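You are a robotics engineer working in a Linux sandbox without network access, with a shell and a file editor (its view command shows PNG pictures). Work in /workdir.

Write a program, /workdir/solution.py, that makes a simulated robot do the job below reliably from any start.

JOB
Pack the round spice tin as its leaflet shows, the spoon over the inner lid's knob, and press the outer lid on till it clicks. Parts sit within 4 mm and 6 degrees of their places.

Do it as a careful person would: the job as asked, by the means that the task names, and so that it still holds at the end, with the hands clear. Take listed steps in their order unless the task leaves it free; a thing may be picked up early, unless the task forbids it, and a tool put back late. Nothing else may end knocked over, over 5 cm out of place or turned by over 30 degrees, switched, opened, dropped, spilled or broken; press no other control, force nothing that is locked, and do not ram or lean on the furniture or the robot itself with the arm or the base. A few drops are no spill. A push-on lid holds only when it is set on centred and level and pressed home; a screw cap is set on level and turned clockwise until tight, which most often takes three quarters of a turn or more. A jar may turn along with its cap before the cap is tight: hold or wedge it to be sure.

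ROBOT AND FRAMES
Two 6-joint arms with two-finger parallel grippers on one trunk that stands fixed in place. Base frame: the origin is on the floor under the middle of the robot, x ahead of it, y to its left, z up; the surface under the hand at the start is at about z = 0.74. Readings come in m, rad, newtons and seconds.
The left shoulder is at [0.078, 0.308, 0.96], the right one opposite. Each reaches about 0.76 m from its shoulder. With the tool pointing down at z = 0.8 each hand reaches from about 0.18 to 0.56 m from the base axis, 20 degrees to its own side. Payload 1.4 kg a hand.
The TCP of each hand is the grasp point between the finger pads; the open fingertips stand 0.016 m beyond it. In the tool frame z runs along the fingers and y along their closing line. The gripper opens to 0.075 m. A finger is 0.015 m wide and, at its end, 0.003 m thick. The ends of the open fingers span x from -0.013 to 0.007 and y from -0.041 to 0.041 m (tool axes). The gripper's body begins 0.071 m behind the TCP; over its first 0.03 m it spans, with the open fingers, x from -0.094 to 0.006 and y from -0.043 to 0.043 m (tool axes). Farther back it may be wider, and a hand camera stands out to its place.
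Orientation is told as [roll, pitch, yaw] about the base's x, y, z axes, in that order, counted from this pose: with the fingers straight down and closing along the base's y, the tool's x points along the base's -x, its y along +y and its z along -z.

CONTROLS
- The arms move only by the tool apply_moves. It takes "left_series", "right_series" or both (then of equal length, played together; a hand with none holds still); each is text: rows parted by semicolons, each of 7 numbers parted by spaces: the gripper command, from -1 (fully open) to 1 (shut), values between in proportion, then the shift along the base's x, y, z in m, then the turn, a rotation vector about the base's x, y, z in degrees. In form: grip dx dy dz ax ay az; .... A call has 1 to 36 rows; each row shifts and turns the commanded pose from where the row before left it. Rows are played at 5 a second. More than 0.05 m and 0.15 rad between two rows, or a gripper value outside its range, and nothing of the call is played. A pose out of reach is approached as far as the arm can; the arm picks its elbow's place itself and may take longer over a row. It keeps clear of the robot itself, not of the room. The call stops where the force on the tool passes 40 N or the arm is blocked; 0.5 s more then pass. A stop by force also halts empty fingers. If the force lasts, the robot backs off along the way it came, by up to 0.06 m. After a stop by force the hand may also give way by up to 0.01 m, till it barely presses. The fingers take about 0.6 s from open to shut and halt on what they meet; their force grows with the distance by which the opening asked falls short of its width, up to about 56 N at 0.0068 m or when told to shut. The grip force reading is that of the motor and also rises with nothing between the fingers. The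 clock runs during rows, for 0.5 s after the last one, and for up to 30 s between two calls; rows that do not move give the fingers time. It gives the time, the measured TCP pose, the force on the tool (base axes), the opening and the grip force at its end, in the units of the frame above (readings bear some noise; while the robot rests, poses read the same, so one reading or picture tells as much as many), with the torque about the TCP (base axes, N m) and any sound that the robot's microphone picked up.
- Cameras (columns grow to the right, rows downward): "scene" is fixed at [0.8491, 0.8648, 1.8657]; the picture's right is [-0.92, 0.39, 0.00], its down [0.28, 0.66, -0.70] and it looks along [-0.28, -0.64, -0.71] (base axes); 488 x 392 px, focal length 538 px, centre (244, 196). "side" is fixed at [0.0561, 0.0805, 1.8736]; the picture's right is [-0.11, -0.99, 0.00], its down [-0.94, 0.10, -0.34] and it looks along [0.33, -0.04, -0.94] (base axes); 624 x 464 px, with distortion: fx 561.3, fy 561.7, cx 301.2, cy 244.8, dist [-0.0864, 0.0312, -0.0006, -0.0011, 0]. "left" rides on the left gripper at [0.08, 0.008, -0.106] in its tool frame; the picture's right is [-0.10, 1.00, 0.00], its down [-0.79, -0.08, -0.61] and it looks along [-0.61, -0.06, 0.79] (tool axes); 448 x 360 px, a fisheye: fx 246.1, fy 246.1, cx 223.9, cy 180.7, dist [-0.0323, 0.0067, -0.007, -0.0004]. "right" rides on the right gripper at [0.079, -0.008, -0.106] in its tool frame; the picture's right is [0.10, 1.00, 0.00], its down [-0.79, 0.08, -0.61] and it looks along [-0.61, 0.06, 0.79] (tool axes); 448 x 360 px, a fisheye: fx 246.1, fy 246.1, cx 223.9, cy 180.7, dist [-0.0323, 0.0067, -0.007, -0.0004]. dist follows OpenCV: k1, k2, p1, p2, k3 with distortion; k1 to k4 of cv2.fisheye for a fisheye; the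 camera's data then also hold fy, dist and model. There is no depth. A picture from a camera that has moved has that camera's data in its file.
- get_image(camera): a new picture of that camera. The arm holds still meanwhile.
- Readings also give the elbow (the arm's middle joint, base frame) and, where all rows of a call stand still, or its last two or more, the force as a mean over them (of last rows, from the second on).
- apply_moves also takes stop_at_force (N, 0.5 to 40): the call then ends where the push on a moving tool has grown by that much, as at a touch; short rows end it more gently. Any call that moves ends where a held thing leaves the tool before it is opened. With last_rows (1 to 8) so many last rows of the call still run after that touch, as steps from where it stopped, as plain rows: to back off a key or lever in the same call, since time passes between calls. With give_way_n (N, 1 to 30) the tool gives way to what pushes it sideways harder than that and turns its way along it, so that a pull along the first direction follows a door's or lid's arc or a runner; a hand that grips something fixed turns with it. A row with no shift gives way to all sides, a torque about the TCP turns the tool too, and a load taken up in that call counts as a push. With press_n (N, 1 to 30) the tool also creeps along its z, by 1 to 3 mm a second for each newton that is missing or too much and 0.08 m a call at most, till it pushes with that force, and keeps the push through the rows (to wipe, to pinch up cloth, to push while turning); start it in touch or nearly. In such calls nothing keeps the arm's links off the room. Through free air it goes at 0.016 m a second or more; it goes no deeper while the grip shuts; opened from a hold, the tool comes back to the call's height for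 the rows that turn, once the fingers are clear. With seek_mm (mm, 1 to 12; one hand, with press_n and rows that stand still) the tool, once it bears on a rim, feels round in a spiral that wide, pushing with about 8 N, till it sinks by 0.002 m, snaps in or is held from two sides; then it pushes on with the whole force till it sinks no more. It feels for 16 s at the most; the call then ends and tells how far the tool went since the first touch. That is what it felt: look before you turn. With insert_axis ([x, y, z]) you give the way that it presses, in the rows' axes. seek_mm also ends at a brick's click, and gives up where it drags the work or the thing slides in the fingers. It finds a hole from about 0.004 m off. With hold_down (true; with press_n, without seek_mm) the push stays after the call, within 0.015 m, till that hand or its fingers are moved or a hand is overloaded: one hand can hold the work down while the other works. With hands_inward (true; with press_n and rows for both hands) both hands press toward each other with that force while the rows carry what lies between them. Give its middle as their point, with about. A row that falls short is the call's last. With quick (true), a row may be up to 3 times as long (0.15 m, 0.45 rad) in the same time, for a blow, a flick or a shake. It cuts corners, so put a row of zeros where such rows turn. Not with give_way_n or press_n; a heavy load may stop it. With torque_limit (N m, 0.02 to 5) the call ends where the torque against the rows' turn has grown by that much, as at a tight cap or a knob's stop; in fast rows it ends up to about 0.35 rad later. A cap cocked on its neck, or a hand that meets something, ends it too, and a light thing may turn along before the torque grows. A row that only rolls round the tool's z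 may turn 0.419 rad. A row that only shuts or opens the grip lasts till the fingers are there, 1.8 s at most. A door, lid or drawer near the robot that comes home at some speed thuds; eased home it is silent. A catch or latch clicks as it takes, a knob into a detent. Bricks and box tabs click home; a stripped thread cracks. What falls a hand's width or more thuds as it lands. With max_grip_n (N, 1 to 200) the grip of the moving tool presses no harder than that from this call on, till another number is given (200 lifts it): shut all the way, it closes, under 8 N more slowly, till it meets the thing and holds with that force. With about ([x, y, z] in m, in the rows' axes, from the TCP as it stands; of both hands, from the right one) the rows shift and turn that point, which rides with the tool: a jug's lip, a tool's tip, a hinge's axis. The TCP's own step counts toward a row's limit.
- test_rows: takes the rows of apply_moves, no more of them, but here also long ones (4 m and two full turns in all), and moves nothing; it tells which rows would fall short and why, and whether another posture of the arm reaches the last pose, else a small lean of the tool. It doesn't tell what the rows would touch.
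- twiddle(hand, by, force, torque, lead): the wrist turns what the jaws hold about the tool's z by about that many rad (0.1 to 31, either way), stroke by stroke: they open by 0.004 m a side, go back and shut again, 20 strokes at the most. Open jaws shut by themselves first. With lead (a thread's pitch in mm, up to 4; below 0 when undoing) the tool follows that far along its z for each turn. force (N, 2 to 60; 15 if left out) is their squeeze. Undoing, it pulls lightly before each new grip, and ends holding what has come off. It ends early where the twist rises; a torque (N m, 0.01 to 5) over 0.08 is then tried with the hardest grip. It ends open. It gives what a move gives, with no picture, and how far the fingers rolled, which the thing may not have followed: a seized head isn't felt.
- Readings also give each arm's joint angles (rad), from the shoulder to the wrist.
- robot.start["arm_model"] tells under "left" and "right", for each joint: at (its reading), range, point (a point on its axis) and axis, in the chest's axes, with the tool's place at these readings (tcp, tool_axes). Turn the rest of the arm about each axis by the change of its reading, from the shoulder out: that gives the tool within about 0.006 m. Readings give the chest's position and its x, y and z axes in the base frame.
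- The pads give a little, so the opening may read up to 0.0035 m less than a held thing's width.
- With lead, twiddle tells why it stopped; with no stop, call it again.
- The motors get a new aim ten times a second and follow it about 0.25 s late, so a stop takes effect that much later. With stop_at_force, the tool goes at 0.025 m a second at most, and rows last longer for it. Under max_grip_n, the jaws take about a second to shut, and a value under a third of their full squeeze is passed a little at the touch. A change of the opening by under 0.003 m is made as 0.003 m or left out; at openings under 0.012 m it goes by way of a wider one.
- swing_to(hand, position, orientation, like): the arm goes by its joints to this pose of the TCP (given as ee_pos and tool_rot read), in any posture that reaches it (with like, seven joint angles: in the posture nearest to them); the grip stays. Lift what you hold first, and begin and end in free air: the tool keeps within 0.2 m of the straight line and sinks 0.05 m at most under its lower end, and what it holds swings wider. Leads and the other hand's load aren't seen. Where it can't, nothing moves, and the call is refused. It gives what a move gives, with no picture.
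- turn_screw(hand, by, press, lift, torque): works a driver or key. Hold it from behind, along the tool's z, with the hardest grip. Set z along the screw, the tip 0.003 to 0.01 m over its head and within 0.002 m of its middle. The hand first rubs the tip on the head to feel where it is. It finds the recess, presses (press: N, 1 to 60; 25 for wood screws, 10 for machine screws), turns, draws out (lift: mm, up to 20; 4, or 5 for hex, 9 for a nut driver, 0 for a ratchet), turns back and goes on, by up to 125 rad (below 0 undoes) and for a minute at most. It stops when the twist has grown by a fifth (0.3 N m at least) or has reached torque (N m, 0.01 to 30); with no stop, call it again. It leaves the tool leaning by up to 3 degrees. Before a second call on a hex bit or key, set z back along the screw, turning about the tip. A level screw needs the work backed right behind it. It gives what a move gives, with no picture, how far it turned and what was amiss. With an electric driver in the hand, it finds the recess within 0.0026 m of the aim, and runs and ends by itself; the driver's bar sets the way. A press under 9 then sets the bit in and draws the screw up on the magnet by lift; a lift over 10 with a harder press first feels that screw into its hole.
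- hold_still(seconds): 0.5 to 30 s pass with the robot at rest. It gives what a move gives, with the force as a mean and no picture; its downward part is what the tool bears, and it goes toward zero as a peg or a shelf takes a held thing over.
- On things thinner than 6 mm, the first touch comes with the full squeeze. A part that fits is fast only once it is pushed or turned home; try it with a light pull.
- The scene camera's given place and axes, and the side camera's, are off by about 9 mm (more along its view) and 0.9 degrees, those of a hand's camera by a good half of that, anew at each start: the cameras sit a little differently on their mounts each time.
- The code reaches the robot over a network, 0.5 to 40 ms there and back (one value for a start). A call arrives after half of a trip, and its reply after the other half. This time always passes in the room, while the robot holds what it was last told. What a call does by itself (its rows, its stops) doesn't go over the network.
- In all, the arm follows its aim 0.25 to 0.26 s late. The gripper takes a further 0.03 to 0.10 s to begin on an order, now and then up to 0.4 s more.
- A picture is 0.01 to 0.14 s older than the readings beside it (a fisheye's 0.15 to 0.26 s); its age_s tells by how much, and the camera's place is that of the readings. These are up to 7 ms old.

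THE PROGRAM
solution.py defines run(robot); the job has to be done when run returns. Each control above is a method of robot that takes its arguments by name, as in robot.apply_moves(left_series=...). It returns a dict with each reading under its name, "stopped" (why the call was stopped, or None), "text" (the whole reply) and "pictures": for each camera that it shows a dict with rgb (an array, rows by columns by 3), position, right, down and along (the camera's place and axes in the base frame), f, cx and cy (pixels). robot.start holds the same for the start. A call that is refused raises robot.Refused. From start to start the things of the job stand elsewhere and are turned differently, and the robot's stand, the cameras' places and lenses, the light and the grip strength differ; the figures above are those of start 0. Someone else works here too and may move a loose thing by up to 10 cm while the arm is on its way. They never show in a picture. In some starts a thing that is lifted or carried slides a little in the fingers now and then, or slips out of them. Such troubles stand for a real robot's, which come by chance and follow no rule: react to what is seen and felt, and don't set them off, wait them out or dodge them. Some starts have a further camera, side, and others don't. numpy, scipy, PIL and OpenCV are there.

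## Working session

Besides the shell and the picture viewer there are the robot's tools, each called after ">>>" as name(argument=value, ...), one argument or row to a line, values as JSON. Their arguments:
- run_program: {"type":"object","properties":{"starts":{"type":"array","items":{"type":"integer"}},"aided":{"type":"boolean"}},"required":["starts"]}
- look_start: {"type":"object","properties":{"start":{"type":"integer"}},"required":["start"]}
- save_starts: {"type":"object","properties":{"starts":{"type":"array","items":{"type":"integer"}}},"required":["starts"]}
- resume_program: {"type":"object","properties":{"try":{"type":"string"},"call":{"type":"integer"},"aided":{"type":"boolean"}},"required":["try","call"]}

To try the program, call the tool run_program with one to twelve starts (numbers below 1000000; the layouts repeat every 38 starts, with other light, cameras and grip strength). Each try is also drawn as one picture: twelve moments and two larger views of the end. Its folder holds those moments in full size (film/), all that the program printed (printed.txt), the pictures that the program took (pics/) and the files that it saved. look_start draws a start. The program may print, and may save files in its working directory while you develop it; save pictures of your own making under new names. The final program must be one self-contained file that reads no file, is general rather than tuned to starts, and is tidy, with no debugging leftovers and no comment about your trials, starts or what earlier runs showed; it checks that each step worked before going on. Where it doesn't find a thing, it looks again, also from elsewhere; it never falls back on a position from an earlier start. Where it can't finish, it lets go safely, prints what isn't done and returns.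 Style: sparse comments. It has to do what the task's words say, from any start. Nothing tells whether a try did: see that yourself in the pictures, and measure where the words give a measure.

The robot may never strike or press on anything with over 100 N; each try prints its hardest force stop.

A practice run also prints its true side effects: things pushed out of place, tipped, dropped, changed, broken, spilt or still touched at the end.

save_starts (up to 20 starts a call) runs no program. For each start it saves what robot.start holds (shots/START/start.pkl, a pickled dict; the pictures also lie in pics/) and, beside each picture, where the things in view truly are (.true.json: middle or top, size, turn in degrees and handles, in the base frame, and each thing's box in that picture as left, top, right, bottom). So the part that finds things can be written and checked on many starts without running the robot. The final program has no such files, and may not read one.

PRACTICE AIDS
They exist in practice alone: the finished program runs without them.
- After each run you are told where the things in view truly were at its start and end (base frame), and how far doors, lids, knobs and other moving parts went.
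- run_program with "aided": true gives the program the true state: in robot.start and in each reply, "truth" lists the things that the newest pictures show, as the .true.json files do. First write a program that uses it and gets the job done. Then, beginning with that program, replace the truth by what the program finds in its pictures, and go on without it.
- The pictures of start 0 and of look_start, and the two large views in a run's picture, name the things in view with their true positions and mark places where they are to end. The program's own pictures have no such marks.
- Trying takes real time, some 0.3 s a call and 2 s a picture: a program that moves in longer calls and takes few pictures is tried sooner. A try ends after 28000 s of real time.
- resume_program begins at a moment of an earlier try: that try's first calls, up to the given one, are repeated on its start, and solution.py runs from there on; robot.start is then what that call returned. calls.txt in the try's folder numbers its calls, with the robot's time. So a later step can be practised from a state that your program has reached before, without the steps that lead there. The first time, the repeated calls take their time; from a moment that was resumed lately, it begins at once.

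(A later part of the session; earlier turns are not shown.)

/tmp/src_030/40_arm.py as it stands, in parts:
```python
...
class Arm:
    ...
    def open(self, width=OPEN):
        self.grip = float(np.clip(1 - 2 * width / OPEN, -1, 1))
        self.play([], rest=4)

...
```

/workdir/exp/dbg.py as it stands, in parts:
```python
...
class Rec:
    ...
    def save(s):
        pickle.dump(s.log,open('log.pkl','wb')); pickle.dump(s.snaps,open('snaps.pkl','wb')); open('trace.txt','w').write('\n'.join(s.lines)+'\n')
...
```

>>> run_program(
  starts=[136,137,148,154,156,165,172,179,183,190,193,207],
)

```text
start 136: the program ran to its end; ended at 688 s after 384 calls; force stops 0; side effects: none; picture: runs/033_start136/film.png
truly, at the start (base frame, m): round spice tin middle [0.475, -0.075, 0.768], turned -90.0 degrees; salt cup middle [0.408, 0.163, 0.761], turned 69.0 degrees; turmeric cup middle [0.296, 0.129, 0.761], turned -141.0 degrees; chilli cup middle [0.393, 0.071, 0.761], turned 77.0 degrees; fenugreek cup middle [0.625, -0.146, 0.761], turned 5.0 degrees; cumin cup middle [0.476, 0.262, 0.761], turned 30.0 degrees; coriander cup middle [0.597, 0.169, 0.761], turned -10.0 degrees; pepper cup middle [0.31, 0.224, 0.761], turned 36.0 degrees; flat inner lid middle [0.329, -0.327, 0.751], turned -93.0 degrees; brass spice spoon middle [0.283, -0.153, 0.747], turned -121.0 degrees; deep outer lid middle [0.544, -0.3, 0.765], turned -89.0 degrees; upright skewer middle [0.575, 0.565, 0.82], turned -90.0 degrees; three-armed handle middle [0.637, 0.44, 0.756], turned -90.0 degrees; upright skewer middle [0.645, 0.565, 0.82], turned -90.0 degrees; skewer peg board middle [0.645, 0.565, 0.751], turned -90.0 degrees
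truly, at the end (base frame, m): round spice tin middle [0.475, -0.075, 0.768], turned -90.0 degrees; salt cup middle [0.476, -0.075, 0.765], turned 34.0 degrees; turmeric cup middle [0.419, -0.064, 0.765], turned 132.0 degrees; chilli cup middle [0.437, -0.118, 0.765], turned 74.0 degrees; fenugreek cup middle [0.496, -0.13, 0.765], turned -69.0 degrees; cumin cup middle [0.534, -0.087, 0.765], turned -88.0 degrees; coriander cup middle [0.513, -0.031, 0.765], turned -44.0 degrees; pepper cup middle [0.456, -0.02, 0.765], turned 56.0 degrees; flat inner lid middle [0.475, -0.076, 0.797], turned -68.0 degrees; brass spice spoon middle [0.494, -0.054, 0.796], turned 49.0 degrees; deep outer lid middle [0.475, -0.075, 0.81], turned -61.0 degrees; upright skewer middle [0.575, 0.565, 0.82], turned -90.0 degrees; three-armed handle middle [0.637, 0.44, 0.756], turned -90.0 degrees; upright skewer middle [0.645, 0.565, 0.82], turned -90.0 degrees; skewer peg board middle [0.645, 0.565, 0.751], turned -90.0 degrees
The tin is packed and its lid has clicked.

start 137: the program ran to its end; ended at 765 s after 439 calls; force stops 0; side effects: none; picture: runs/033_start137/film.png
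truly, at the start (base frame, m): round spice tin middle [0.514, -0.077, 0.768], turned -10.0 degrees; salt cup middle [0.421, 0.195, 0.761], turned -77.0 degrees; turmeric cup middle [0.299, 0.042, 0.761], turned -105.0 degrees; chilli cup middle [0.602, 0.178, 0.761], turned -20.0 degrees; fenugreek cup middle [0.581, 0.083, 0.761], turned 87.0 degrees; cumin cup middle [0.311, 0.172, 0.761], turned 163.0 degrees; coriander cup middle [0.479, 0.095, 0.761], turned -129.0 degrees; pepper cup middle [0.314, 0.274, 0.761], turned -74.0 degrees; flat inner lid middle [0.335, -0.311, 0.751], turned -81.0 degrees; brass spice spoon middle [0.281, -0.063, 0.747], turned -23.0 degrees; deep outer lid middle [0.557, -0.322, 0.765], turned -94.0 degrees; upright skewer middle [0.575, 0.565, 0.82], turned -90.0 degrees; three-armed handle middle [0.637, 0.44, 0.756], turned -90.0 degrees; upright skewer middle [0.645, 0.565, 0.82], turned -90.0 degrees; skewer peg board middle [0.645, 0.565, 0.751], turned -90.0 degrees
truly, at the end (base frame, m): round spice tin middle [0.516, -0.078, 0.768], turned -11.0 degrees; salt cup middle [0.516, -0.078, 0.765], turned -119.0 degrees; turmeric cup middle [0.459, -0.063, 0.765], turned 160.0 degrees; chilli cup middle [0.476, -0.12, 0.765], turned -54.0 degrees; fenugreek cup middle [0.532, -0.133, 0.765], turned 115.0 degrees; cumin cup middle [0.572, -0.091, 0.765], turned 133.0 degrees; coriander cup middle [0.556, -0.034, 0.765], turned -144.0 degrees; pepper cup middle [0.501, -0.021, 0.765], turned -73.0 degrees; flat inner lid middle [0.515, -0.078, 0.797], turned -53.0 degrees; brass spice spoon middle [0.534, -0.057, 0.796], turned 46.0 degrees; deep outer lid middle [0.516, -0.078, 0.81], turned -65.0 degrees; upright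 skewer middle [0.575, 0.565, 0.82], turned -90.0 degrees; three-armed handle middle [0.637, 0.44, 0.756], turned -90.0 degrees; upright skewer middle [0.645, 0.565, 0.82], turned -90.0 degrees
The tin is packed and its lid has clicked.

start 148: the program ran to its end; ended at 808 s after 426 calls; force stops 0; side effects: none; picture: runs/033_start148/film.png
truly, at the start (base frame, m): round spice tin middle [0.459, -0.093, 0.768], turned -106.0 degrees; salt cup middle [0.252, 0.205, 0.761], turned -141.0 degrees; turmeric cup middle [0.28, -0.153, 0.761], turned -74.0 degrees; chilli cup middle [0.536, 0.183, 0.761], turned 16.0 degrees; fenugreek cup middle [0.42, 0.097, 0.761], turned 149.0 degrees; cumin cup middle [0.488, 0.275, 0.761], turned 0.0 degrees; coriander cup middle [0.247, -0.032, 0.761], turned 0.0 degrees; pepper cup middle [0.316, 0.087, 0.761], turned -128.0 degrees; flat inner lid middle [0.299, -0.343, 0.751], turned -75.0 degrees; brass spice spoon middle [0.201, 0.115, 0.747], turned 150.0 degrees; deep outer lid middle [0.6, -0.357, 0.765], turned 137.0 degrees; upright skewer middle [0.525, 0.565, 0.82], turned -90.0 degrees; three-armed handle middle [0.587, 0.44, 0.756], turned -90.0 degrees; upright skewer middle [0.595, 0.565, 0.82], turned -90.0 degrees; skewer peg board middle [0.595, 0.565, 0.751], turned -90.0 degrees; upright skewer middle [0.665, 0.565, 0.82], turned -90.0 degrees
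truly, at the end (base frame, m): round spice tin middle [0.459, -0.094, 0.768], turned -106.0 degrees; salt cup middle [0.46, -0.094, 0.765], turned 157.0 degrees; turmeric cup middle [0.402, -0.081, 0.765], turned -156.0 degrees; chilli cup middle [0.418, -0.136, 0.765], turned -81.0 degrees; fenugreek cup middle [0.477, -0.148, 0.765], turned -147.0 degrees; cumin cup middle [0.516, -0.107, 0.765], turned -109.0 degrees; coriander cup middle [0.497, -0.05, 0.765], turned -44.0 degrees; pepper cup middle [0.441, -0.039, 0.765], turned -91.0 degrees; flat inner lid middle [0.461, -0.094, 0.797], turned -17.0 degrees; brass spice spoon middle [0.479, -0.072, 0.796], turned 48.0 degrees; deep outer lid middle [0.459, -0.094, 0.81], turned 171.0 degrees; upright skewer middle [0.525, 0.565, 0.82], turned -90.0 degrees; three-armed handle middle [0.587, 0.44, 0.756], turned -90.0 degrees; upright skewer middle [0.595, 0.565, 0.82], turned -90.0 degrees; skewer peg board middle [0.595, 0.565, 0.751], turned -90.0 degrees
chilli: the spot to set it down is taken
chilli: the spot to set it down is taken
The tin is packed and its lid has clicked.

start 154: the program ran to its end; ended at 777 s after 420 calls; force stops 0; side effects: none; picture: runs/033_start154/film.png
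truly, at the start (base frame, m): round spice tin middle [0.449, -0.074, 0.768], turned -63.0 degrees; salt cup middle [0.272, 0.272, 0.761], turned -86.0 degrees; turmeric cup middle [0.253, 0.048, 0.761], turned -178.0 degrees; chilli cup middle [0.431, 0.188, 0.761], turned -123.0 degrees; fenugreek cup middle [0.265, -0.042, 0.761], turned 130.0 degrees; cumin cup middle [0.457, 0.29, 0.761], turned -13.0 degrees; coriander cup middle [0.525, 0.145, 0.761], turned -30.0 degrees; pepper cup middle [0.261, 0.146, 0.761], turned 145.0 degrees; flat inner lid middle [0.281, -0.323, 0.751], turned -86.0 degrees; brass spice spoon middle [0.221, -0.158, 0.747], turned -17.0 degrees; deep outer lid middle [0.496, -0.339, 0.765], turned 97.0 degrees; upright skewer middle [0.525, 0.565, 0.82], turned -90.0 degrees; three-armed handle middle [0.587, 0.44, 0.756], turned -90.0 degrees; upright skewer middle [0.595, 0.565, 0.82], turned -90.0 degrees; skewer peg board middle [0.595, 0.565, 0.751], turned -90.0 degrees; upright skewer middle [0.665, 0.565, 0.82], turned -90.0 degrees
truly, at the end (base frame, m): round spice tin middle [0.449, -0.074, 0.768], turned -63.0 degrees; salt cup middle [0.45, -0.073, 0.765], turned -138.0 degrees; turmeric cup middle [0.391, -0.065, 0.765], turned 87.0 degrees; chilli cup middle [0.413, -0.119, 0.765], turned -149.0 degrees; fenugreek cup middle [0.469, -0.128, 0.765], turned 162.0 degrees; cumin cup middle [0.508, -0.082, 0.765], turned -120.0 degrees; coriander cup middle [0.487, -0.028, 0.765], turned -69.0 degrees; pepper cup middle [0.428, -0.02, 0.765], turned 176.0 degrees; flat inner lid middle [0.449, -0.075, 0.797], turned -8.0 degrees; brass spice spoon middle [0.467, -0.052, 0.796], turned 51.0 degrees; deep outer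 lid middle [0.449, -0.074, 0.81], turned 132.0 degrees; upright skewer middle [0.525, 0.565, 0.82], turned -90.0 degrees; three-armed handle middle [0.587, 0.44, 0.756], turned -90.0 degrees; upright skewer middle [0.595, 0.565, 0.82], turned -90.0 degrees; skewer peg board middle [0.595, 0.565, 0.751], turned -90.0 degrees; upright skewer middle [0.665, 0.565, 0.82], turned -90.0 degrees
salt: it slipped from the fingers
chilli: it is no longer where it was
cumin: it slipped from the fingers
The tin is packed and its lid has clicked.

start 156: the program ran to its end; ended at 700 s after 388 calls; force stops 0; side effects: none; picture: runs/033_start156/film.png
truly, at the start (base frame, m): round spice tin middle [0.382, -0.066, 0.768], turned -101.0 degrees; salt cup middle [0.553, -0.139, 0.761], turned 27.0 degrees; turmeric cup middle [0.312, 0.177, 0.761], turned 58.0 degrees; chilli cup middle [0.21, 0.073, 0.761], turned -23.0 degrees; fenugreek cup middle [0.512, 0.089, 0.761], turned 0.0 degrees; cumin cup middle [0.468, 0.277, 0.761], turned 63.0 degrees; coriander cup middle [0.565, 0.179, 0.761], turned 134.0 degrees; pepper cup middle [0.417, 0.138, 0.761], turned 178.0 degrees; flat inner lid middle [0.301, -0.351, 0.751], turned -100.0 degrees; brass spice spoon middle [0.196, -0.063, 0.747], turned 126.0 degrees; deep outer lid middle [0.556, -0.334, 0.765], turned -74.0 degrees; upright skewer middle [0.525, 0.565, 0.82], turned -90.0 degrees; three-armed handle middle [0.587, 0.44, 0.756], turned -90.0 degrees; upright skewer middle [0.595, 0.565, 0.82], turned -90.0 degrees; skewer peg board middle [0.595, 0.565, 0.751], turned -90.0 degrees; upright skewer middle [0.665, 0.565, 0.82], turned -90.0 degrees
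truly, at the end (base frame, m): round spice tin middle [0.382, -0.066, 0.768], turned -101.0 degrees; salt cup middle [0.383, -0.066, 0.765], turned 45.0 degrees; turmeric cup middle [0.323, -0.063, 0.765], turned -22.0 degrees; chilli cup middle [0.349, -0.115, 0.765], turned 1.0 degrees; fenugreek cup middle [0.41, -0.118, 0.765], turned -1.0 degrees; cumin cup middle [0.44, -0.069, 0.765], turned -73.0 degrees; coriander cup middle [0.414, -0.017, 0.765], turned 92.0 degrees; pepper cup middle [0.355, -0.014, 0.765], turned -130.0 degrees; flat inner lid middle [0.381, -0.067, 0.797], turned -34.0 degrees; brass spice spoon middle [0.396, -0.043, 0.796], turned 58.0 degrees; deep outer lid middle [0.382, -0.066, 0.81], turned -34.0 degrees; upright skewer middle [0.525, 0.565, 0.82], turned -90.0 degrees; three-armed handle middle [0.587, 0.44, 0.756], turned -90.0 degrees; upright skewer middle [0.595, 0.565, 0.82], turned -90.0 degrees; skewer peg board middle [0.595, 0.565, 0.751], turned -90.0 degrees
cumin: it is no longer where it was
The tin is packed and its lid has clicked.

start 165: the program ran to its end; ended at 884 s after 470 calls; force stops 0; side effects: none; picture: runs/033_start165/film.png
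truly, at the start (base frame, m): round spice tin middle [0.417, -0.085, 0.768], turned -174.0 degrees; salt cup middle [0.428, 0.172, 0.761], turned 151.0 degrees; turmeric cup middle [0.304, 0.276, 0.761], turned 129.0 degrees; chilli cup middle [0.541, 0.24, 0.761], turned 97.0 degrees; fenugreek cup middle [0.535, 0.145, 0.761], turned -107.0 degrees; cumin cup middle [0.59, -0.006, 0.761], turned -13.0 degrees; coriander cup middle [0.735, 0.232, 0.761], turned -134.0 degrees; pepper cup middle [0.415, 0.274, 0.761], turned -48.0 degrees; flat inner lid middle [0.341, -0.345, 0.751], turned -91.0 degrees; brass spice spoon middle [0.308, 0.167, 0.747], turned -53.0 degrees; deep outer lid middle [0.589, -0.318, 0.765], turned -174.0 degrees; upright skewer middle [0.575, 0.565, 0.82], turned -90.0 degrees; three-armed handle middle [0.637, 0.44, 0.756], turned -90.0 degrees; upright skewer middle [0.645, 0.565, 0.82], turned -90.0 degrees; skewer peg board middle [0.645, 0.565, 0.751], turned -90.0 degrees
truly, at the end (base frame, m): round spice tin middle [0.418, -0.085, 0.768], turned -174.0 degrees; salt cup middle [0.417, -0.085, 0.765], turned 134.0 degrees; turmeric cup middle [0.36, -0.077, 0.765], turned -20.0 degrees; chilli cup middle [0.381, -0.13, 0.765], turned 11.0 degrees; fenugreek cup middle [0.439, -0.14, 0.765], turned -91.0 degrees; cumin cup middle [0.474, -0.094, 0.765], turned -99.0 degrees; coriander cup middle [0.453, -0.042, 0.765], turned 177.0 degrees; pepper cup middle [0.396, -0.032, 0.765], turned -48.0 degrees; flat inner lid middle [0.417, -0.085, 0.797], turned -50.0 degrees; brass spice spoon middle [0.435, -0.063, 0.796], turned 52.0 degrees; deep outer lid middle [0.418, -0.085, 0.81], turned -141.0 degrees; upright skewer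 middle [0.575, 0.565, 0.82], turned -90.0 degrees; three-armed handle middle [0.637, 0.44, 0.756], turned -90.0 degrees; upright skewer middle [0.645, 0.565, 0.82], turned -90.0 degrees; skewer peg board middle [0.645, 0.565, 0.751], turned -90.0 degrees
salt: it slipped from the fingers
The tin is packed and its lid has clicked.

start 172: the program ran to its end; ended at 648 s after 369 calls; force stops 0; side effects: none; picture: runs/033_start172/film.png
truly, at the start (base frame, m): round spice tin middle [0.462, -0.197, 0.768], turned -87.0 degrees; salt cup middle [0.451, 0.144, 0.761], turned 144.0 degrees; turmeric cup middle [0.39, -0.046, 0.761], turned -93.0 degrees; chilli cup middle [0.556, 0.16, 0.761], turned -8.0 degrees; fenugreek cup middle [0.447, 0.036, 0.761], turned 14.0 degrees; cumin cup middle [0.273, 0.132, 0.761], turned 151.0 degrees; coriander cup middle [0.556, 0.002, 0.761], turned 10.0 degrees; pepper cup middle [0.239, -0.045, 0.761], turned 94.0 degrees; flat inner lid middle [0.279, -0.432, 0.751], turned -94.0 degrees; brass spice spoon middle [0.259, -0.221, 0.747], turned 177.0 degrees; deep outer lid middle [0.489, -0.42, 0.765], turned -88.0 degrees; upright skewer middle [0.525, 0.465, 0.82], turned -90.0 degrees; three-armed handle middle [0.587, 0.34, 0.756], turned -90.0 degrees; upright skewer middle [0.595, 0.465, 0.82], turned -90.0 degrees; skewer peg board middle [0.595, 0.465, 0.751], turned -90.0 degrees; upright skewer middle [0.665, 0.465, 0.82], turned -90.0 degrees
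truly, at the end (base frame, m): round spice tin middle [0.462, -0.198, 0.768], turned -88.0 degrees; salt cup middle [0.462, -0.197, 0.765], turned 70.0 degrees; turmeric cup middle [0.411, -0.172, 0.765], turned 166.0 degrees; chilli cup middle [0.415, -0.23, 0.765], turned -71.0 degrees; fenugreek cup middle [0.467, -0.256, 0.765], turned 69.0 degrees; cumin cup middle [0.514, -0.224, 0.765], turned 56.0 degrees; coriander cup middle [0.51, -0.165, 0.765], turned 0.0 degrees; pepper cup middle [0.458, -0.139, 0.765], turned 140.0 degrees; flat inner lid middle [0.462, -0.197, 0.797], turned -78.0 degrees; brass spice spoon middle [0.485, -0.181, 0.796], turned 34.0 degrees; deep outer lid middle [0.462, -0.198, 0.81], turned -68.0 degrees; upright skewer middle [0.525, 0.465, 0.82], turned -90.0 degrees; upright skewer middle [0.595, 0.465, 0.82], turned -90.0 degrees; three-armed handle middle [0.587, 0.34, 0.756], turned -90.0 degrees; skewer peg board middle [0.595, 0.465, 0.751], turned -90.0 degrees; upright skewer middle [0.665, 0.465, 0.82], turned -90.0 degrees
The tin is packed and its lid has clicked.

start 179: the program ran to its end; ended at 636 s after 359 calls; force stops 0; side effects: none; picture: runs/033_start179/film.png
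truly, at the start (base frame, m): round spice tin middle [0.373, -0.146, 0.768], turned -89.0 degrees; salt cup middle [0.375, 0.018, 0.761], turned 27.0 degrees; turmeric cup middle [0.309, 0.146, 0.761], turned -100.0 degrees; chilli cup middle [0.435, 0.219, 0.761], turned 110.0 degrees; fenugreek cup middle [0.473, 0.028, 0.761], turned -102.0 degrees; cumin cup middle [0.305, 0.248, 0.761], turned 12.0 degrees; coriander cup middle [0.455, 0.122, 0.761], turned 155.0 degrees; pepper cup middle [0.192, 0.182, 0.761], turned -88.0 degrees; flat inner lid middle [0.265, -0.382, 0.751], turned -39.0 degrees; brass spice spoon middle [0.231, 0.006, 0.747], turned 69.0 degrees; deep outer lid middle [0.542, -0.394, 0.765], turned 121.0 degrees; upright skewer middle [0.475, 0.515, 0.82], turned -90.0 degrees; three-armed handle middle [0.537, 0.39, 0.756], turned -90.0 degrees; upright skewer middle [0.545, 0.515, 0.82], turned -90.0 degrees; skewer peg board middle [0.545, 0.515, 0.751], turned -90.0 degrees; upright skewer middle [0.615, 0.515, 0.82], turned -90.0 degrees
truly, at the end (base frame, m): round spice tin middle [0.373, -0.147, 0.768], turned -90.0 degrees; salt cup middle [0.373, -0.146, 0.765], turned 8.0 degrees; turmeric cup middle [0.316, -0.132, 0.765], turned 171.0 degrees; chilli cup middle [0.331, -0.189, 0.765], turned 31.0 degrees; fenugreek cup middle [0.389, -0.202, 0.765], turned -44.0 degrees; cumin cup middle [0.429, -0.162, 0.765], turned -78.0 degrees; coriander cup middle [0.414, -0.105, 0.765], turned 138.0 degrees; pepper cup middle [0.358, -0.091, 0.765], turned -74.0 degrees; flat inner lid middle [0.374, -0.147, 0.797], turned 45.0 degrees; brass spice spoon middle [0.394, -0.127, 0.796], turned 46.0 degrees; deep outer lid middle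 [0.373, -0.147, 0.81], turned 148.0 degrees; upright skewer middle [0.475, 0.515, 0.82], turned -90.0 degrees; three-armed handle middle [0.537, 0.39, 0.756], turned -90.0 degrees; upright skewer middle [0.545, 0.515, 0.82], turned -90.0 degrees; skewer peg board middle [0.545, 0.515, 0.751], turned -90.0 degrees; upright skewer middle [0.615, 0.515, 0.82], turned -90.0 degrees
The tin is packed and its lid has clicked.

start 183: the program ran to its end; ended at 709 s after 401 calls; force stops 0; side effects: none; picture: runs/033_start183/film.png
truly, at the start (base frame, m): round spice tin middle [0.492, -0.093, 0.768], turned -87.0 degrees; salt cup middle [0.511, 0.052, 0.761], turned -85.0 degrees; turmeric cup middle [0.353, 0.14, 0.761], turned 114.0 degrees; chilli cup middle [0.546, 0.235, 0.761], turned -2.0 degrees; fenugreek cup middle [0.343, 0.026, 0.761], turned -8.0 degrees; cumin cup middle [0.257, 0.193, 0.761], turned -79.0 degrees; coriander cup middle [0.448, 0.271, 0.761], turned 29.0 degrees; pepper cup middle [0.314, 0.29, 0.761], turned 40.0 degrees; flat inner lid middle [0.427, -0.337, 0.751], turned -134.0 degrees; brass spice spoon middle [0.343, -0.152, 0.747], turned 132.0 degrees; deep outer lid middle [0.674, -0.349, 0.765], turned -82.0 degrees
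truly, at the end (base frame, m): round spice tin middle [0.492, -0.093, 0.768], turned -87.0 degrees; salt cup middle [0.494, -0.092, 0.765], turned -117.0 degrees; turmeric cup middle [0.437, -0.081, 0.765], turned 28.0 degrees; chilli cup middle [0.453, -0.135, 0.765], turned -97.0 degrees; fenugreek cup middle [0.509, -0.149, 0.765], turned 41.0 degrees; cumin cup middle [0.551, -0.105, 0.765], turned -175.0 degrees; coriander cup middle [0.533, -0.049, 0.765], turned -34.0 degrees; pepper cup middle [0.476, -0.036, 0.765], turned 40.0 degrees; flat inner lid middle [0.492, -0.094, 0.797], turned -103.0 degrees; brass spice spoon middle [0.512, -0.073, 0.796], turned 47.0 degrees; deep outer lid middle [0.492, -0.093, 0.81], turned -52.0 degrees; upright skewer middle [0.575, 0.565, 0.82], turned -90.0 degrees; three-armed handle middle [0.637, 0.44, 0.756], turned -90.0 degrees; upright skewer middle [0.645, 0.565, 0.82], turned -90.0 degrees; skewer peg board middle [0.645, 0.565, 0.751], turned -90.0 degrees
The tin is packed and its lid has clicked.

start 190: the program ran to its end; ended at 729 s after 410 calls; force stops 0; side effects: none; picture: runs/033_start190/film.png
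truly, at the start (base frame, m): round spice tin middle [0.487, -0.097, 0.768], turned -86.0 degrees; salt cup middle [0.284, 0.165, 0.761], turned 14.0 degrees; turmeric cup middle [0.335, 0.073, 0.761], turned 174.0 degrees; chilli cup middle [0.558, 0.303, 0.761], turned -73.0 degrees; fenugreek cup middle [0.562, 0.074, 0.761], turned -179.0 degrees; cumin cup middle [0.441, 0.095, 0.761], turned -47.0 degrees; coriander cup middle [0.501, 0.198, 0.761], turned -58.0 degrees; pepper cup middle [0.287, 0.284, 0.761], turned 109.0 degrees; flat inner lid middle [0.35, -0.342, 0.751], turned -161.0 degrees; brass spice spoon middle [0.336, -0.131, 0.747], turned 57.0 degrees; deep outer lid middle [0.619, -0.369, 0.765], turned 43.0 degrees; upright skewer middle [0.575, 0.565, 0.82], turned -90.0 degrees; three-armed handle middle [0.637, 0.44, 0.756], turned -90.0 degrees; upright skewer middle [0.645, 0.565, 0.82], turned -90.0 degrees; skewer peg board middle [0.645, 0.565, 0.751], turned -90.0 degrees
truly, at the end (base frame, m): round spice tin middle [0.487, -0.097, 0.768], turned -87.0 degrees; salt cup middle [0.488, -0.097, 0.765], turned -35.0 degrees; turmeric cup middle [0.429, -0.085, 0.765], turned 101.0 degrees; chilli cup middle [0.449, -0.141, 0.765], turned -163.0 degrees; fenugreek cup middle [0.504, -0.152, 0.765], turned -160.0 degrees; cumin cup middle [0.545, -0.11, 0.765], turned -111.0 degrees; coriander cup middle [0.527, -0.055, 0.765], turned -101.0 degrees; pepper cup middle [0.469, -0.042, 0.765], turned 105.0 degrees; flat inner lid middle [0.488, -0.098, 0.797], turned -137.0 degrees; brass spice spoon middle [0.508, -0.077, 0.796], turned 48.0 degrees; deep outer lid middle [0.487, -0.097, 0.81], turned 75.0 degrees; upright skewer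 middle [0.575, 0.565, 0.82], turned -90.0 degrees; three-armed handle middle [0.637, 0.44, 0.756], turned -90.0 degrees; upright skewer middle [0.645, 0.565, 0.82], turned -90.0 degrees
The tin is packed and its lid has clicked.

start 193: the program ran to its end; ended at 830 s after 459 calls; force stops 0; side effects: none; picture: runs/033_start193/film.png
truly, at the start (base frame, m): round spice tin middle [0.544, -0.038, 0.768], turned -93.0 degrees; salt cup middle [0.384, 0.009, 0.761], turned 151.0 degrees; turmeric cup middle [0.353, -0.184, 0.761], turned -144.0 degrees; chilli cup middle [0.459, 0.28, 0.761], turned -160.0 degrees; fenugreek cup middle [0.552, 0.175, 0.761], turned -37.0 degrees; cumin cup middle [0.353, 0.284, 0.761], turned 179.0 degrees; coriander cup middle [0.279, 0.168, 0.761], turned 46.0 degrees; pepper cup middle [0.272, -0.006, 0.761], turned -30.0 degrees; flat inner lid middle [0.362, -0.363, 0.751], turned -133.0 degrees; brass spice spoon middle [0.443, 0.167, 0.747], turned -85.0 degrees; deep outer lid middle [0.62, -0.341, 0.765], turned 16.0 degrees
truly, at the end (base frame, m): round spice tin middle [0.546, -0.039, 0.768], turned -94.0 degrees; turmeric cup middle [0.489, -0.028, 0.765], turned 167.0 degrees; chilli cup middle [0.507, -0.083, 0.765], turned 152.0 degrees; fenugreek cup middle [0.566, -0.094, 0.765], turned -137.0 degrees; cumin cup middle [0.602, -0.048, 0.765], turned 120.0 degrees; coriander cup middle [0.582, 0.006, 0.765], turned 5.0 degrees; flat inner lid middle [0.544, -0.039, 0.797], turned -93.0 degrees; brass spice spoon middle [0.564, -0.018, 0.796], turned 50.0 degrees; deep outer lid middle [0.546, -0.039, 0.81], turned 49.0 degrees; upright skewer middle [0.575, 0.565,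 0.82], turned -90.0 degrees; three-armed handle middle [0.637, 0.44, 0.756], turned -90.0 degrees; upright skewer middle [0.645, 0.565, 0.82], turned -90.0 degrees
spoon: the tin is no longer where it was
The tin is packed and its lid has clicked.

start 207: the program ran to its end; ended at 876 s after 487 calls; force stops 0; side effects: none; picture: runs/033_start207/film.png
truly, at the start (base frame, m): round spice tin middle [0.488, -0.072, 0.768], turned -96.0 degrees; salt cup middle [0.332, 0.231, 0.761], turned 16.0 degrees; turmeric cup middle [0.302, 0.132, 0.761], turned 76.0 degrees; chilli cup middle [0.676, 0.249, 0.761], turned -140.0 degrees; fenugreek cup middle [0.655, 0.089, 0.761], turned 80.0 degrees; cumin cup middle [0.486, 0.243, 0.761], turned 12.0 degrees; coriander cup middle [0.529, 0.124, 0.761], turned -163.0 degrees; pepper cup middle [0.426, 0.148, 0.761], turned -34.0 degrees; flat inner lid middle [0.39, -0.336, 0.751], turned -93.0 degrees; brass spice spoon middle [0.642, -0.125, 0.747], turned 99.0 degrees; deep outer lid middle [0.608, -0.316, 0.765], turned -84.0 degrees; upright skewer middle [0.625, 0.565, 0.82], turned -90.0 degrees; three-armed handle middle [0.687, 0.44, 0.756], turned -90.0 degrees
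truly, at the end (base frame, m): round spice tin middle [0.489, -0.072, 0.768], turned -96.0 degrees; salt cup middle [0.489, -0.072, 0.765], turned -30.0 degrees; turmeric cup middle [0.433, -0.057, 0.765], turned -12.0 degrees; chilli cup middle [0.447, -0.113, 0.765], turned 149.0 degrees; fenugreek cup middle [0.503, -0.127, 0.765], turned 130.0 degrees; cumin cup middle [0.546, -0.087, 0.765], turned -93.0 degrees; coriander cup middle [0.531, -0.031, 0.765], turned 143.0 degrees; pepper cup middle [0.473, -0.016, 0.765], turned 0.0 degrees; flat inner lid middle [0.488, -0.072, 0.797], turned -56.0 degrees; brass spice spoon middle [0.509, -0.05, 0.796], turned 45.0 degrees; deep outer lid middle [0.489, -0.072, 0.81], turned -55.0 degrees; upright skewer middle [0.625, 0.565, 0.82], turned -90.0 degrees
fenugreek: it slipped from the fingers
spoon: it slipped from the fingers
The tin is packed and its lid has clicked.
```

```bash
cd /workdir && cat tools/judge.py | head -60 && python3 tools/judge.py <<'EOF'
136 475 -75 476 -75 419 -64 437 -118 496 -130 534 -87 513 -31 456 -20 475 -76 494 -54 49 475 -75
137 516 -78 516 -78 459 -63 476 -120 532 -133 572 -91 556 -34 501 -21 515 -78 534 -57 46 516 -78
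148 459 -94 460 -94 402 -81 418 -136 477 -148 516 -107 497 -50 441 -39 461 -94 479 -72 48 459 -94
154 449 -74 450 -73 391 -65 413 -119 469 -128 508 -82 487 -28 428 -20 449 -75 467 -52 51 449 -74
156 382 -66 383 -66 323 -63 349 -115 410 -118 440 -69 414 -17 355 -14 381 -67 396 -43 58 382 -66
165 418 -85 417 -85 360 -77 381 -130 439 -140 474 -94 453 -42 396 -32 417 -85 435 -63 52 418 -85
172 462 -198 462 -197 411 -172 415 -230 467 -256 514 -224 510 -165 458 -139 462 -197 485 -181 34 462 -198
179 373 -147 373 -146 316 -132 331 -189 389 -202 429 -162 414 -105 358 -91 374 -147 394 -127 46 373 -147
183 492 -93 494 -92 437 -81 453 -135 509 -149 551 -105 533 -49 476 -36 492 -94 512 -73 47 492 -93
190 487 -97 488 -97 429 -85 449 -141 504 -152 545 -110 527 -55 469 -42 488 -98 508 -77 48 487 -97
193 546 -39 nan nan 489 -28 507 -83 566 -94 602 -48 582 6 nan nan 544 -39 564 -18 50 546 -39
207 489 -72 489 -72 433 -57 447 -113 503 -127 546 -87 531 -31 473 -16 488 -72 509 -50 45 489 -72
EOF
```

```text
import numpy as np,sys
# rows: start, tin, salt, turmeric, chilli, fenugreek, cumin, coriander, pepper, inner, spoon(x y yaw), outer  (mm)
def judge(line):
    v=np.array([float(x) for x in line.split()]); s=int(v[0]); P=v[1:19].reshape(9,2); sp=v[19:22]; outer=v[22:24]
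    tin=P[0]; ks=np.array([3,2,1,6,5,4]); C=P[2:8]-tin; ok=~np.isnan(C[:,0])
    z=(C[:,0]+1j*C[:,1])*np.exp(1j*ks*np.pi/3); a=np.angle(z[ok].sum())
    cup=np.nanmax(np.r_[np.abs(z-58*np.exp(1j*a)),np.linalg.norm(P[1]-tin)])
    want=np.degrees(a-5*np.pi/3); yaw=(sp[2]-want+180)%360-180
    ring=sp[:2]-28.5*np.array([np.cos(np.radians(sp[2])),np.sin(np.radians(sp[2]))])
    mid=sp[:2]-tin-28.5*np.array([np.cos(np.radians(want)),np.sin(np.radians(want))])
    print(s,'worst cup %.1f mm  inner %.1f  spoon ring %.1f middle %.1f yaw %.1f deg  outer %.1f'%(cup,np.linalg.norm(P[8]-tin),np.linalg.norm(ring-P[8]),np.linalg.norm(mid),yaw,np.linalg.norm(outer-tin)))
for l in sys.stdin:
    if l.strip(): judge(l)
136 worst cup 2.3 mm  inner 1.0  spoon ring 0.6 middle 0.7 yaw -0.2 deg  outer 0.0
137 worst cup 2.1 mm  inner 1.0  spoon ring 0.9 middle 1.8 yaw -0.2 deg  outer 0.0
148 worst cup 2.1 mm  inner 2.0  spoon ring 1.3 middle 1.2 yaw 0.4 deg  outer 0.0
154 worst cup 1.9 mm  inner 1.0  spoon ring 0.9 middle 0.2 yaw -0.1 deg  outer 0.0
156 worst cup 1.6 mm  inner 1.4  spoon ring 0.2 middle 1.7 yaw 0.9 deg  outer 0.0
165 worst cup 2.6 mm  inner 1.0  spoon ring 0.6 middle 0.8 yaw 0.7 deg  outer 0.0
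172 worst cup 1.3 mm  inner 1.0  spoon ring 0.6 middle 1.2 yaw 0.0 deg  outer 0.0
179 worst cup 1.4 mm  inner 1.0  spoon ring 0.5 middle 1.0 yaw 0.6 deg  outer 0.0
183 worst cup 2.6 mm  inner 1.0  spoon ring 0.6 middle 1.1 yaw -0.2 deg  outer 0.0
190 worst cup 1.5 mm  inner 1.4  spoon ring 0.9 middle 2.1 yaw 0.2 deg  outer 0.0
193 worst cup 1.7 mm  inner 2.0  spoon ring 1.9 middle 0.9 yaw 0.1 deg  outer 0.0
207 worst cup 1.4 mm  inner 1.0  spoon ring 2.0 middle 1.9 yaw 0.1 deg  outer 0.0
```

```bash
cd /workdir && ls runs | tail -15 && ls runs/033_start193 runs/033_start193/film && ls runs/033_start193/pics | wc -l && cat runs/033_start193/printed.txt | tail -40
```

```text
032_start116
032_start118
032_start134
033_start136
033_start137
033_start148
033_start154
033_start156
033_start165
033_start172
033_start179
033_start183
033_start190
033_start193
033_start207
runs/033_start193:
calls.txt
film
film.png
pics
printed.txt
solution.py

runs/033_start193/film:
00_0s.png
01_29s.png
02_74s.png
03_101s.png
04_148s.png
05_189s.png
06_268s.png
07_337s.png
08_464s.png
09_575s.png
10_753s.png
11_830s.png
278
spoon: the tin is no longer where it was
The tin is packed and its lid has clicked.
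```

View /workdir/runs/033_start193/film.png

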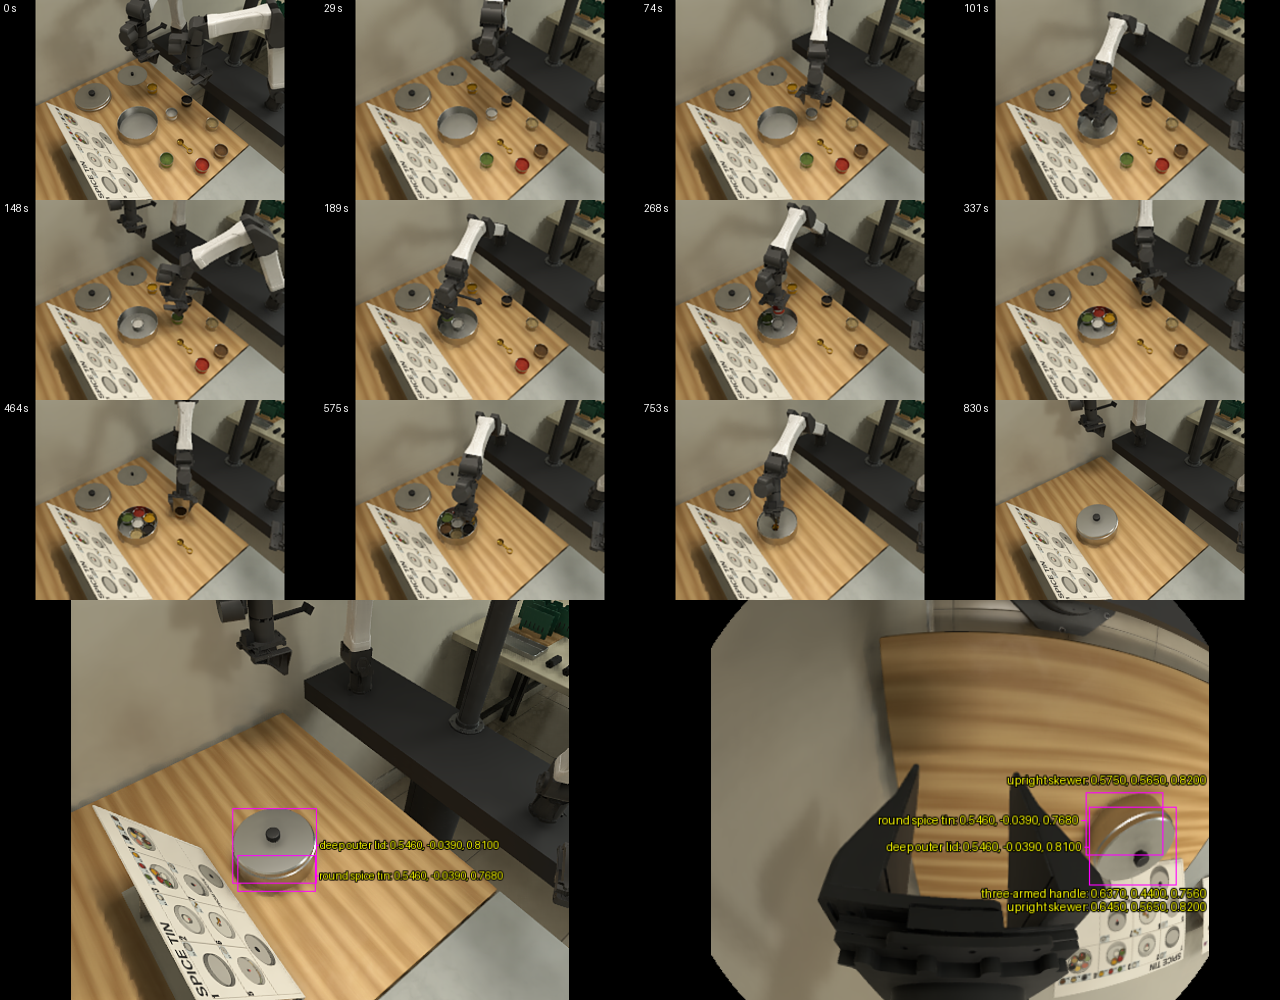

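```bash
cd /workdir && ls runs/033_start193/pics | grep png | tr '\n' ' ' && echo && cat runs/033_start193/calls.txt | wc -l && cat runs/033_start193/calls.txt | cut -c1-140 | sed -n '1,400p' | grep -n "get_image" | tail -70 && cmp solution.py runs/033_start193/solution.py && echo same file
```

```text
000_left.png 000_right.png 000_scene.png 000_side.png 006_right.png 009_right.png 012_right.png 014_right.png 017_right.png 021_left.png 024_left.png 026_left.png 029_left.png 031_left.png 034_left.png 040_right.png 042_right.png 047_right.png 050_right.png 054_right.png 059_right.png 063_right.png 068_right.png 073_left.png 076_left.png 081_left.png 083_left.png 085_left.png 090_left.png 096_right.png 098_right.png 103_right.png 105_right.png 111_right.png 113_right.png 117_right.png 121_right.png 125_right.png 130_left.png 133_left.png 137_left.png 140_left.png 142_left.png 146_left.png 151_right.png 153_right.png 158_right.png 160_right.png 163_right.png 168_right.png 171_right.png 176_right.png 180_right.png 182_right.png 186_right.png 189_right.png 194_right.png 200_right.png 203_right.png 206_right.png 210_right.png 214_right.png 216_right.png 220_right.png 222_right.png 226_right.png 230_right.png 233_right.png 238_right.png 242_right.png 244_right.png 248_right.png 250_right.png 254_right.png 257_right.png 260_right.png 264_right.png 269_left.png 271_left.png 275_left.png 277_left.png 279_left.png 284_left.png 288_right.png 290_right.png 295_right.png 297_right.png 300_right.png 306_right.png 308_right.png 312_right.png 318_right.png 321_right.png 331_right.png 334_right.png 344_right.png 348_right.png 357_right.png 360_right.png 369_right.png 372_right.png 374_right.png 381_right.png 383_right.png 389_right.png 394_right.png 399_right.png 404_left.png 406_left.png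 410_left.png 412_left.png 414_left.png 418_left.png 423_right.png 425_right.png 429_right.png 431_right.png 433_right.png 436_right.png 438_right.png 440_right.png 445_right.png 447_right.png 449_right.png 452_right.png 454_right.png 458_right.png 461_right.png 466_right.png 471_right.png 474_right.png 479_right.png 482_right.png 484_right.png 490_right.png 492_right.png 498_right.png 500_right.png 507_right.png 
459
151:151 289.4 s get_image
155:155 297.3 s get_image
157:157 302.7 s get_image
162:162 309.0 s get_image
168:168 317.0 s get_image
170:170 318.7 s get_image
173:173 322.5 s get_image
177:177 328.7 s get_image
180:180 337.4 s get_image
182:182 339.7 s get_image
186:186 347.3 s get_image
188:188 353.1 s get_image
191:191 356.4 s get_image
195:195 361.3 s get_image
198:198 365.0 s get_image
203:203 372.5 s get_image
206:206 379.2 s get_image
208:208 381.4 s get_image
212:212 388.9 s get_image
214:214 393.4 s get_image
217:217 396.6 s get_image
220:220 399.9 s get_image
223:223 403.7 s get_image
227:227 409.9 s get_image
231:231 422.6 s get_image
233:233 425.0 s get_image
237:237 432.9 s get_image
239:239 436.8 s get_image
241:241 439.3 s get_image
245:245 445.4 s get_image
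249:249 460.1 s get_image
251:251 462.5 s get_image
255:255 470.1 s get_image
257:257 474.7 s get_image
260:260 478.0 s get_image
266:266 485.9 s get_image
268:268 487.7 s get_image
271:271 491.5 s get_image
277:277 501.0 s get_image
280:280 506.9 s get_image
289:289 521.1 s get_image
292:292 524.8 s get_image
302:302 540.8 s get_image
305:305 544.5 s get_image
314:314 558.5 s get_image
317:317 562.7 s get_image
325:325 575.0 s get_image
328:328 583.5 s get_image
330:330 585.9 s get_image
337:337 598.2 s get_image
339:339 604.0 s get_image
344:344 610.2 s get_image
349:349 616.4 s get_image
354:354 624.0 s get_image
358:358 641.5 s get_image
360:360 643.7 s get_image
364:364 650.9 s get_image
366:366 657.1 s get_image
368:368 659.6 s get_image
372:372 665.8 s get_image
376:376 682.5 s get_image
378:378 684.7 s get_image
382:382 692.0 s get_image
384:384 696.0 s get_image
386:386 697.8 s get_image
389:389 701.2 s get_image
391:391 707.3 s get_image
393:393 709.7 s get_image
397:397 715.9 s get_image
399:399 721.5 s get_image
same file
```

```bash
cd /workdir && python3 - <<'EOF'
from PIL import Image, ImageDraw
names=['357','360','369','372','374','381','383','389','394','399','423','425']
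W,H=448,360
im=Image.new('RGB',(W*4,H*3))
for i,n in enumerate(names):
    p=Image.open(f'runs/033_start193/pics/{n}_right.png').convert('RGB')
    ImageDraw.Draw(p).text((5,5),n,fill=(255,255,0))
    im.paste(p,((i%4)*W,(i//4)*H))
im.save('/tmp/m193.png')
import glob
starts=[136,137,148,154,156,165,172,179,183,190,193,207]
im=Image.new('RGB',(488*4,392*3))
for i,s in enumerate(starts):
    f=sorted(glob.glob(f'runs/033_start{s}/film/*.png'))[-1]
    p=Image.open(f).convert('RGB'); p.thumbnail((488,392))
    ImageDraw.Draw(p).text((5,5),str(s),fill=(255,255,0))
    im.paste(p,((i%4)*488,(i//4)*392))
im.save('/tmp/ends.png')
EOF
for s in 136 137 148 154 156 165 172 179 183 190 193 207; do echo "== $s"; cat runs/033_start$s/printed.txt; done
```

```text
== 136
The tin is packed and its lid has clicked.
== 137
The tin is packed and its lid has clicked.
== 148
chilli: the spot to set it down is taken
chilli: the spot to set it down is taken
The tin is packed and its lid has clicked.
== 154
salt: it slipped from the fingers
chilli: it is no longer where it was
cumin: it slipped from the fingers
The tin is packed and its lid has clicked.
== 156
cumin: it is no longer where it was
The tin is packed and its lid has clicked.
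== 165
salt: it slipped from the fingers
The tin is packed and its lid has clicked.
== 172
The tin is packed and its lid has clicked.
== 179
The tin is packed and its lid has clicked.
== 183
The tin is packed and its lid has clicked.
== 190
The tin is packed and its lid has clicked.
== 193
spoon: the tin is no longer where it was
The tin is packed and its lid has clicked.
== 207
fenugreek: it slipped from the fingers
spoon: it slipped from the fingers
The tin is packed and its lid has clicked.
```

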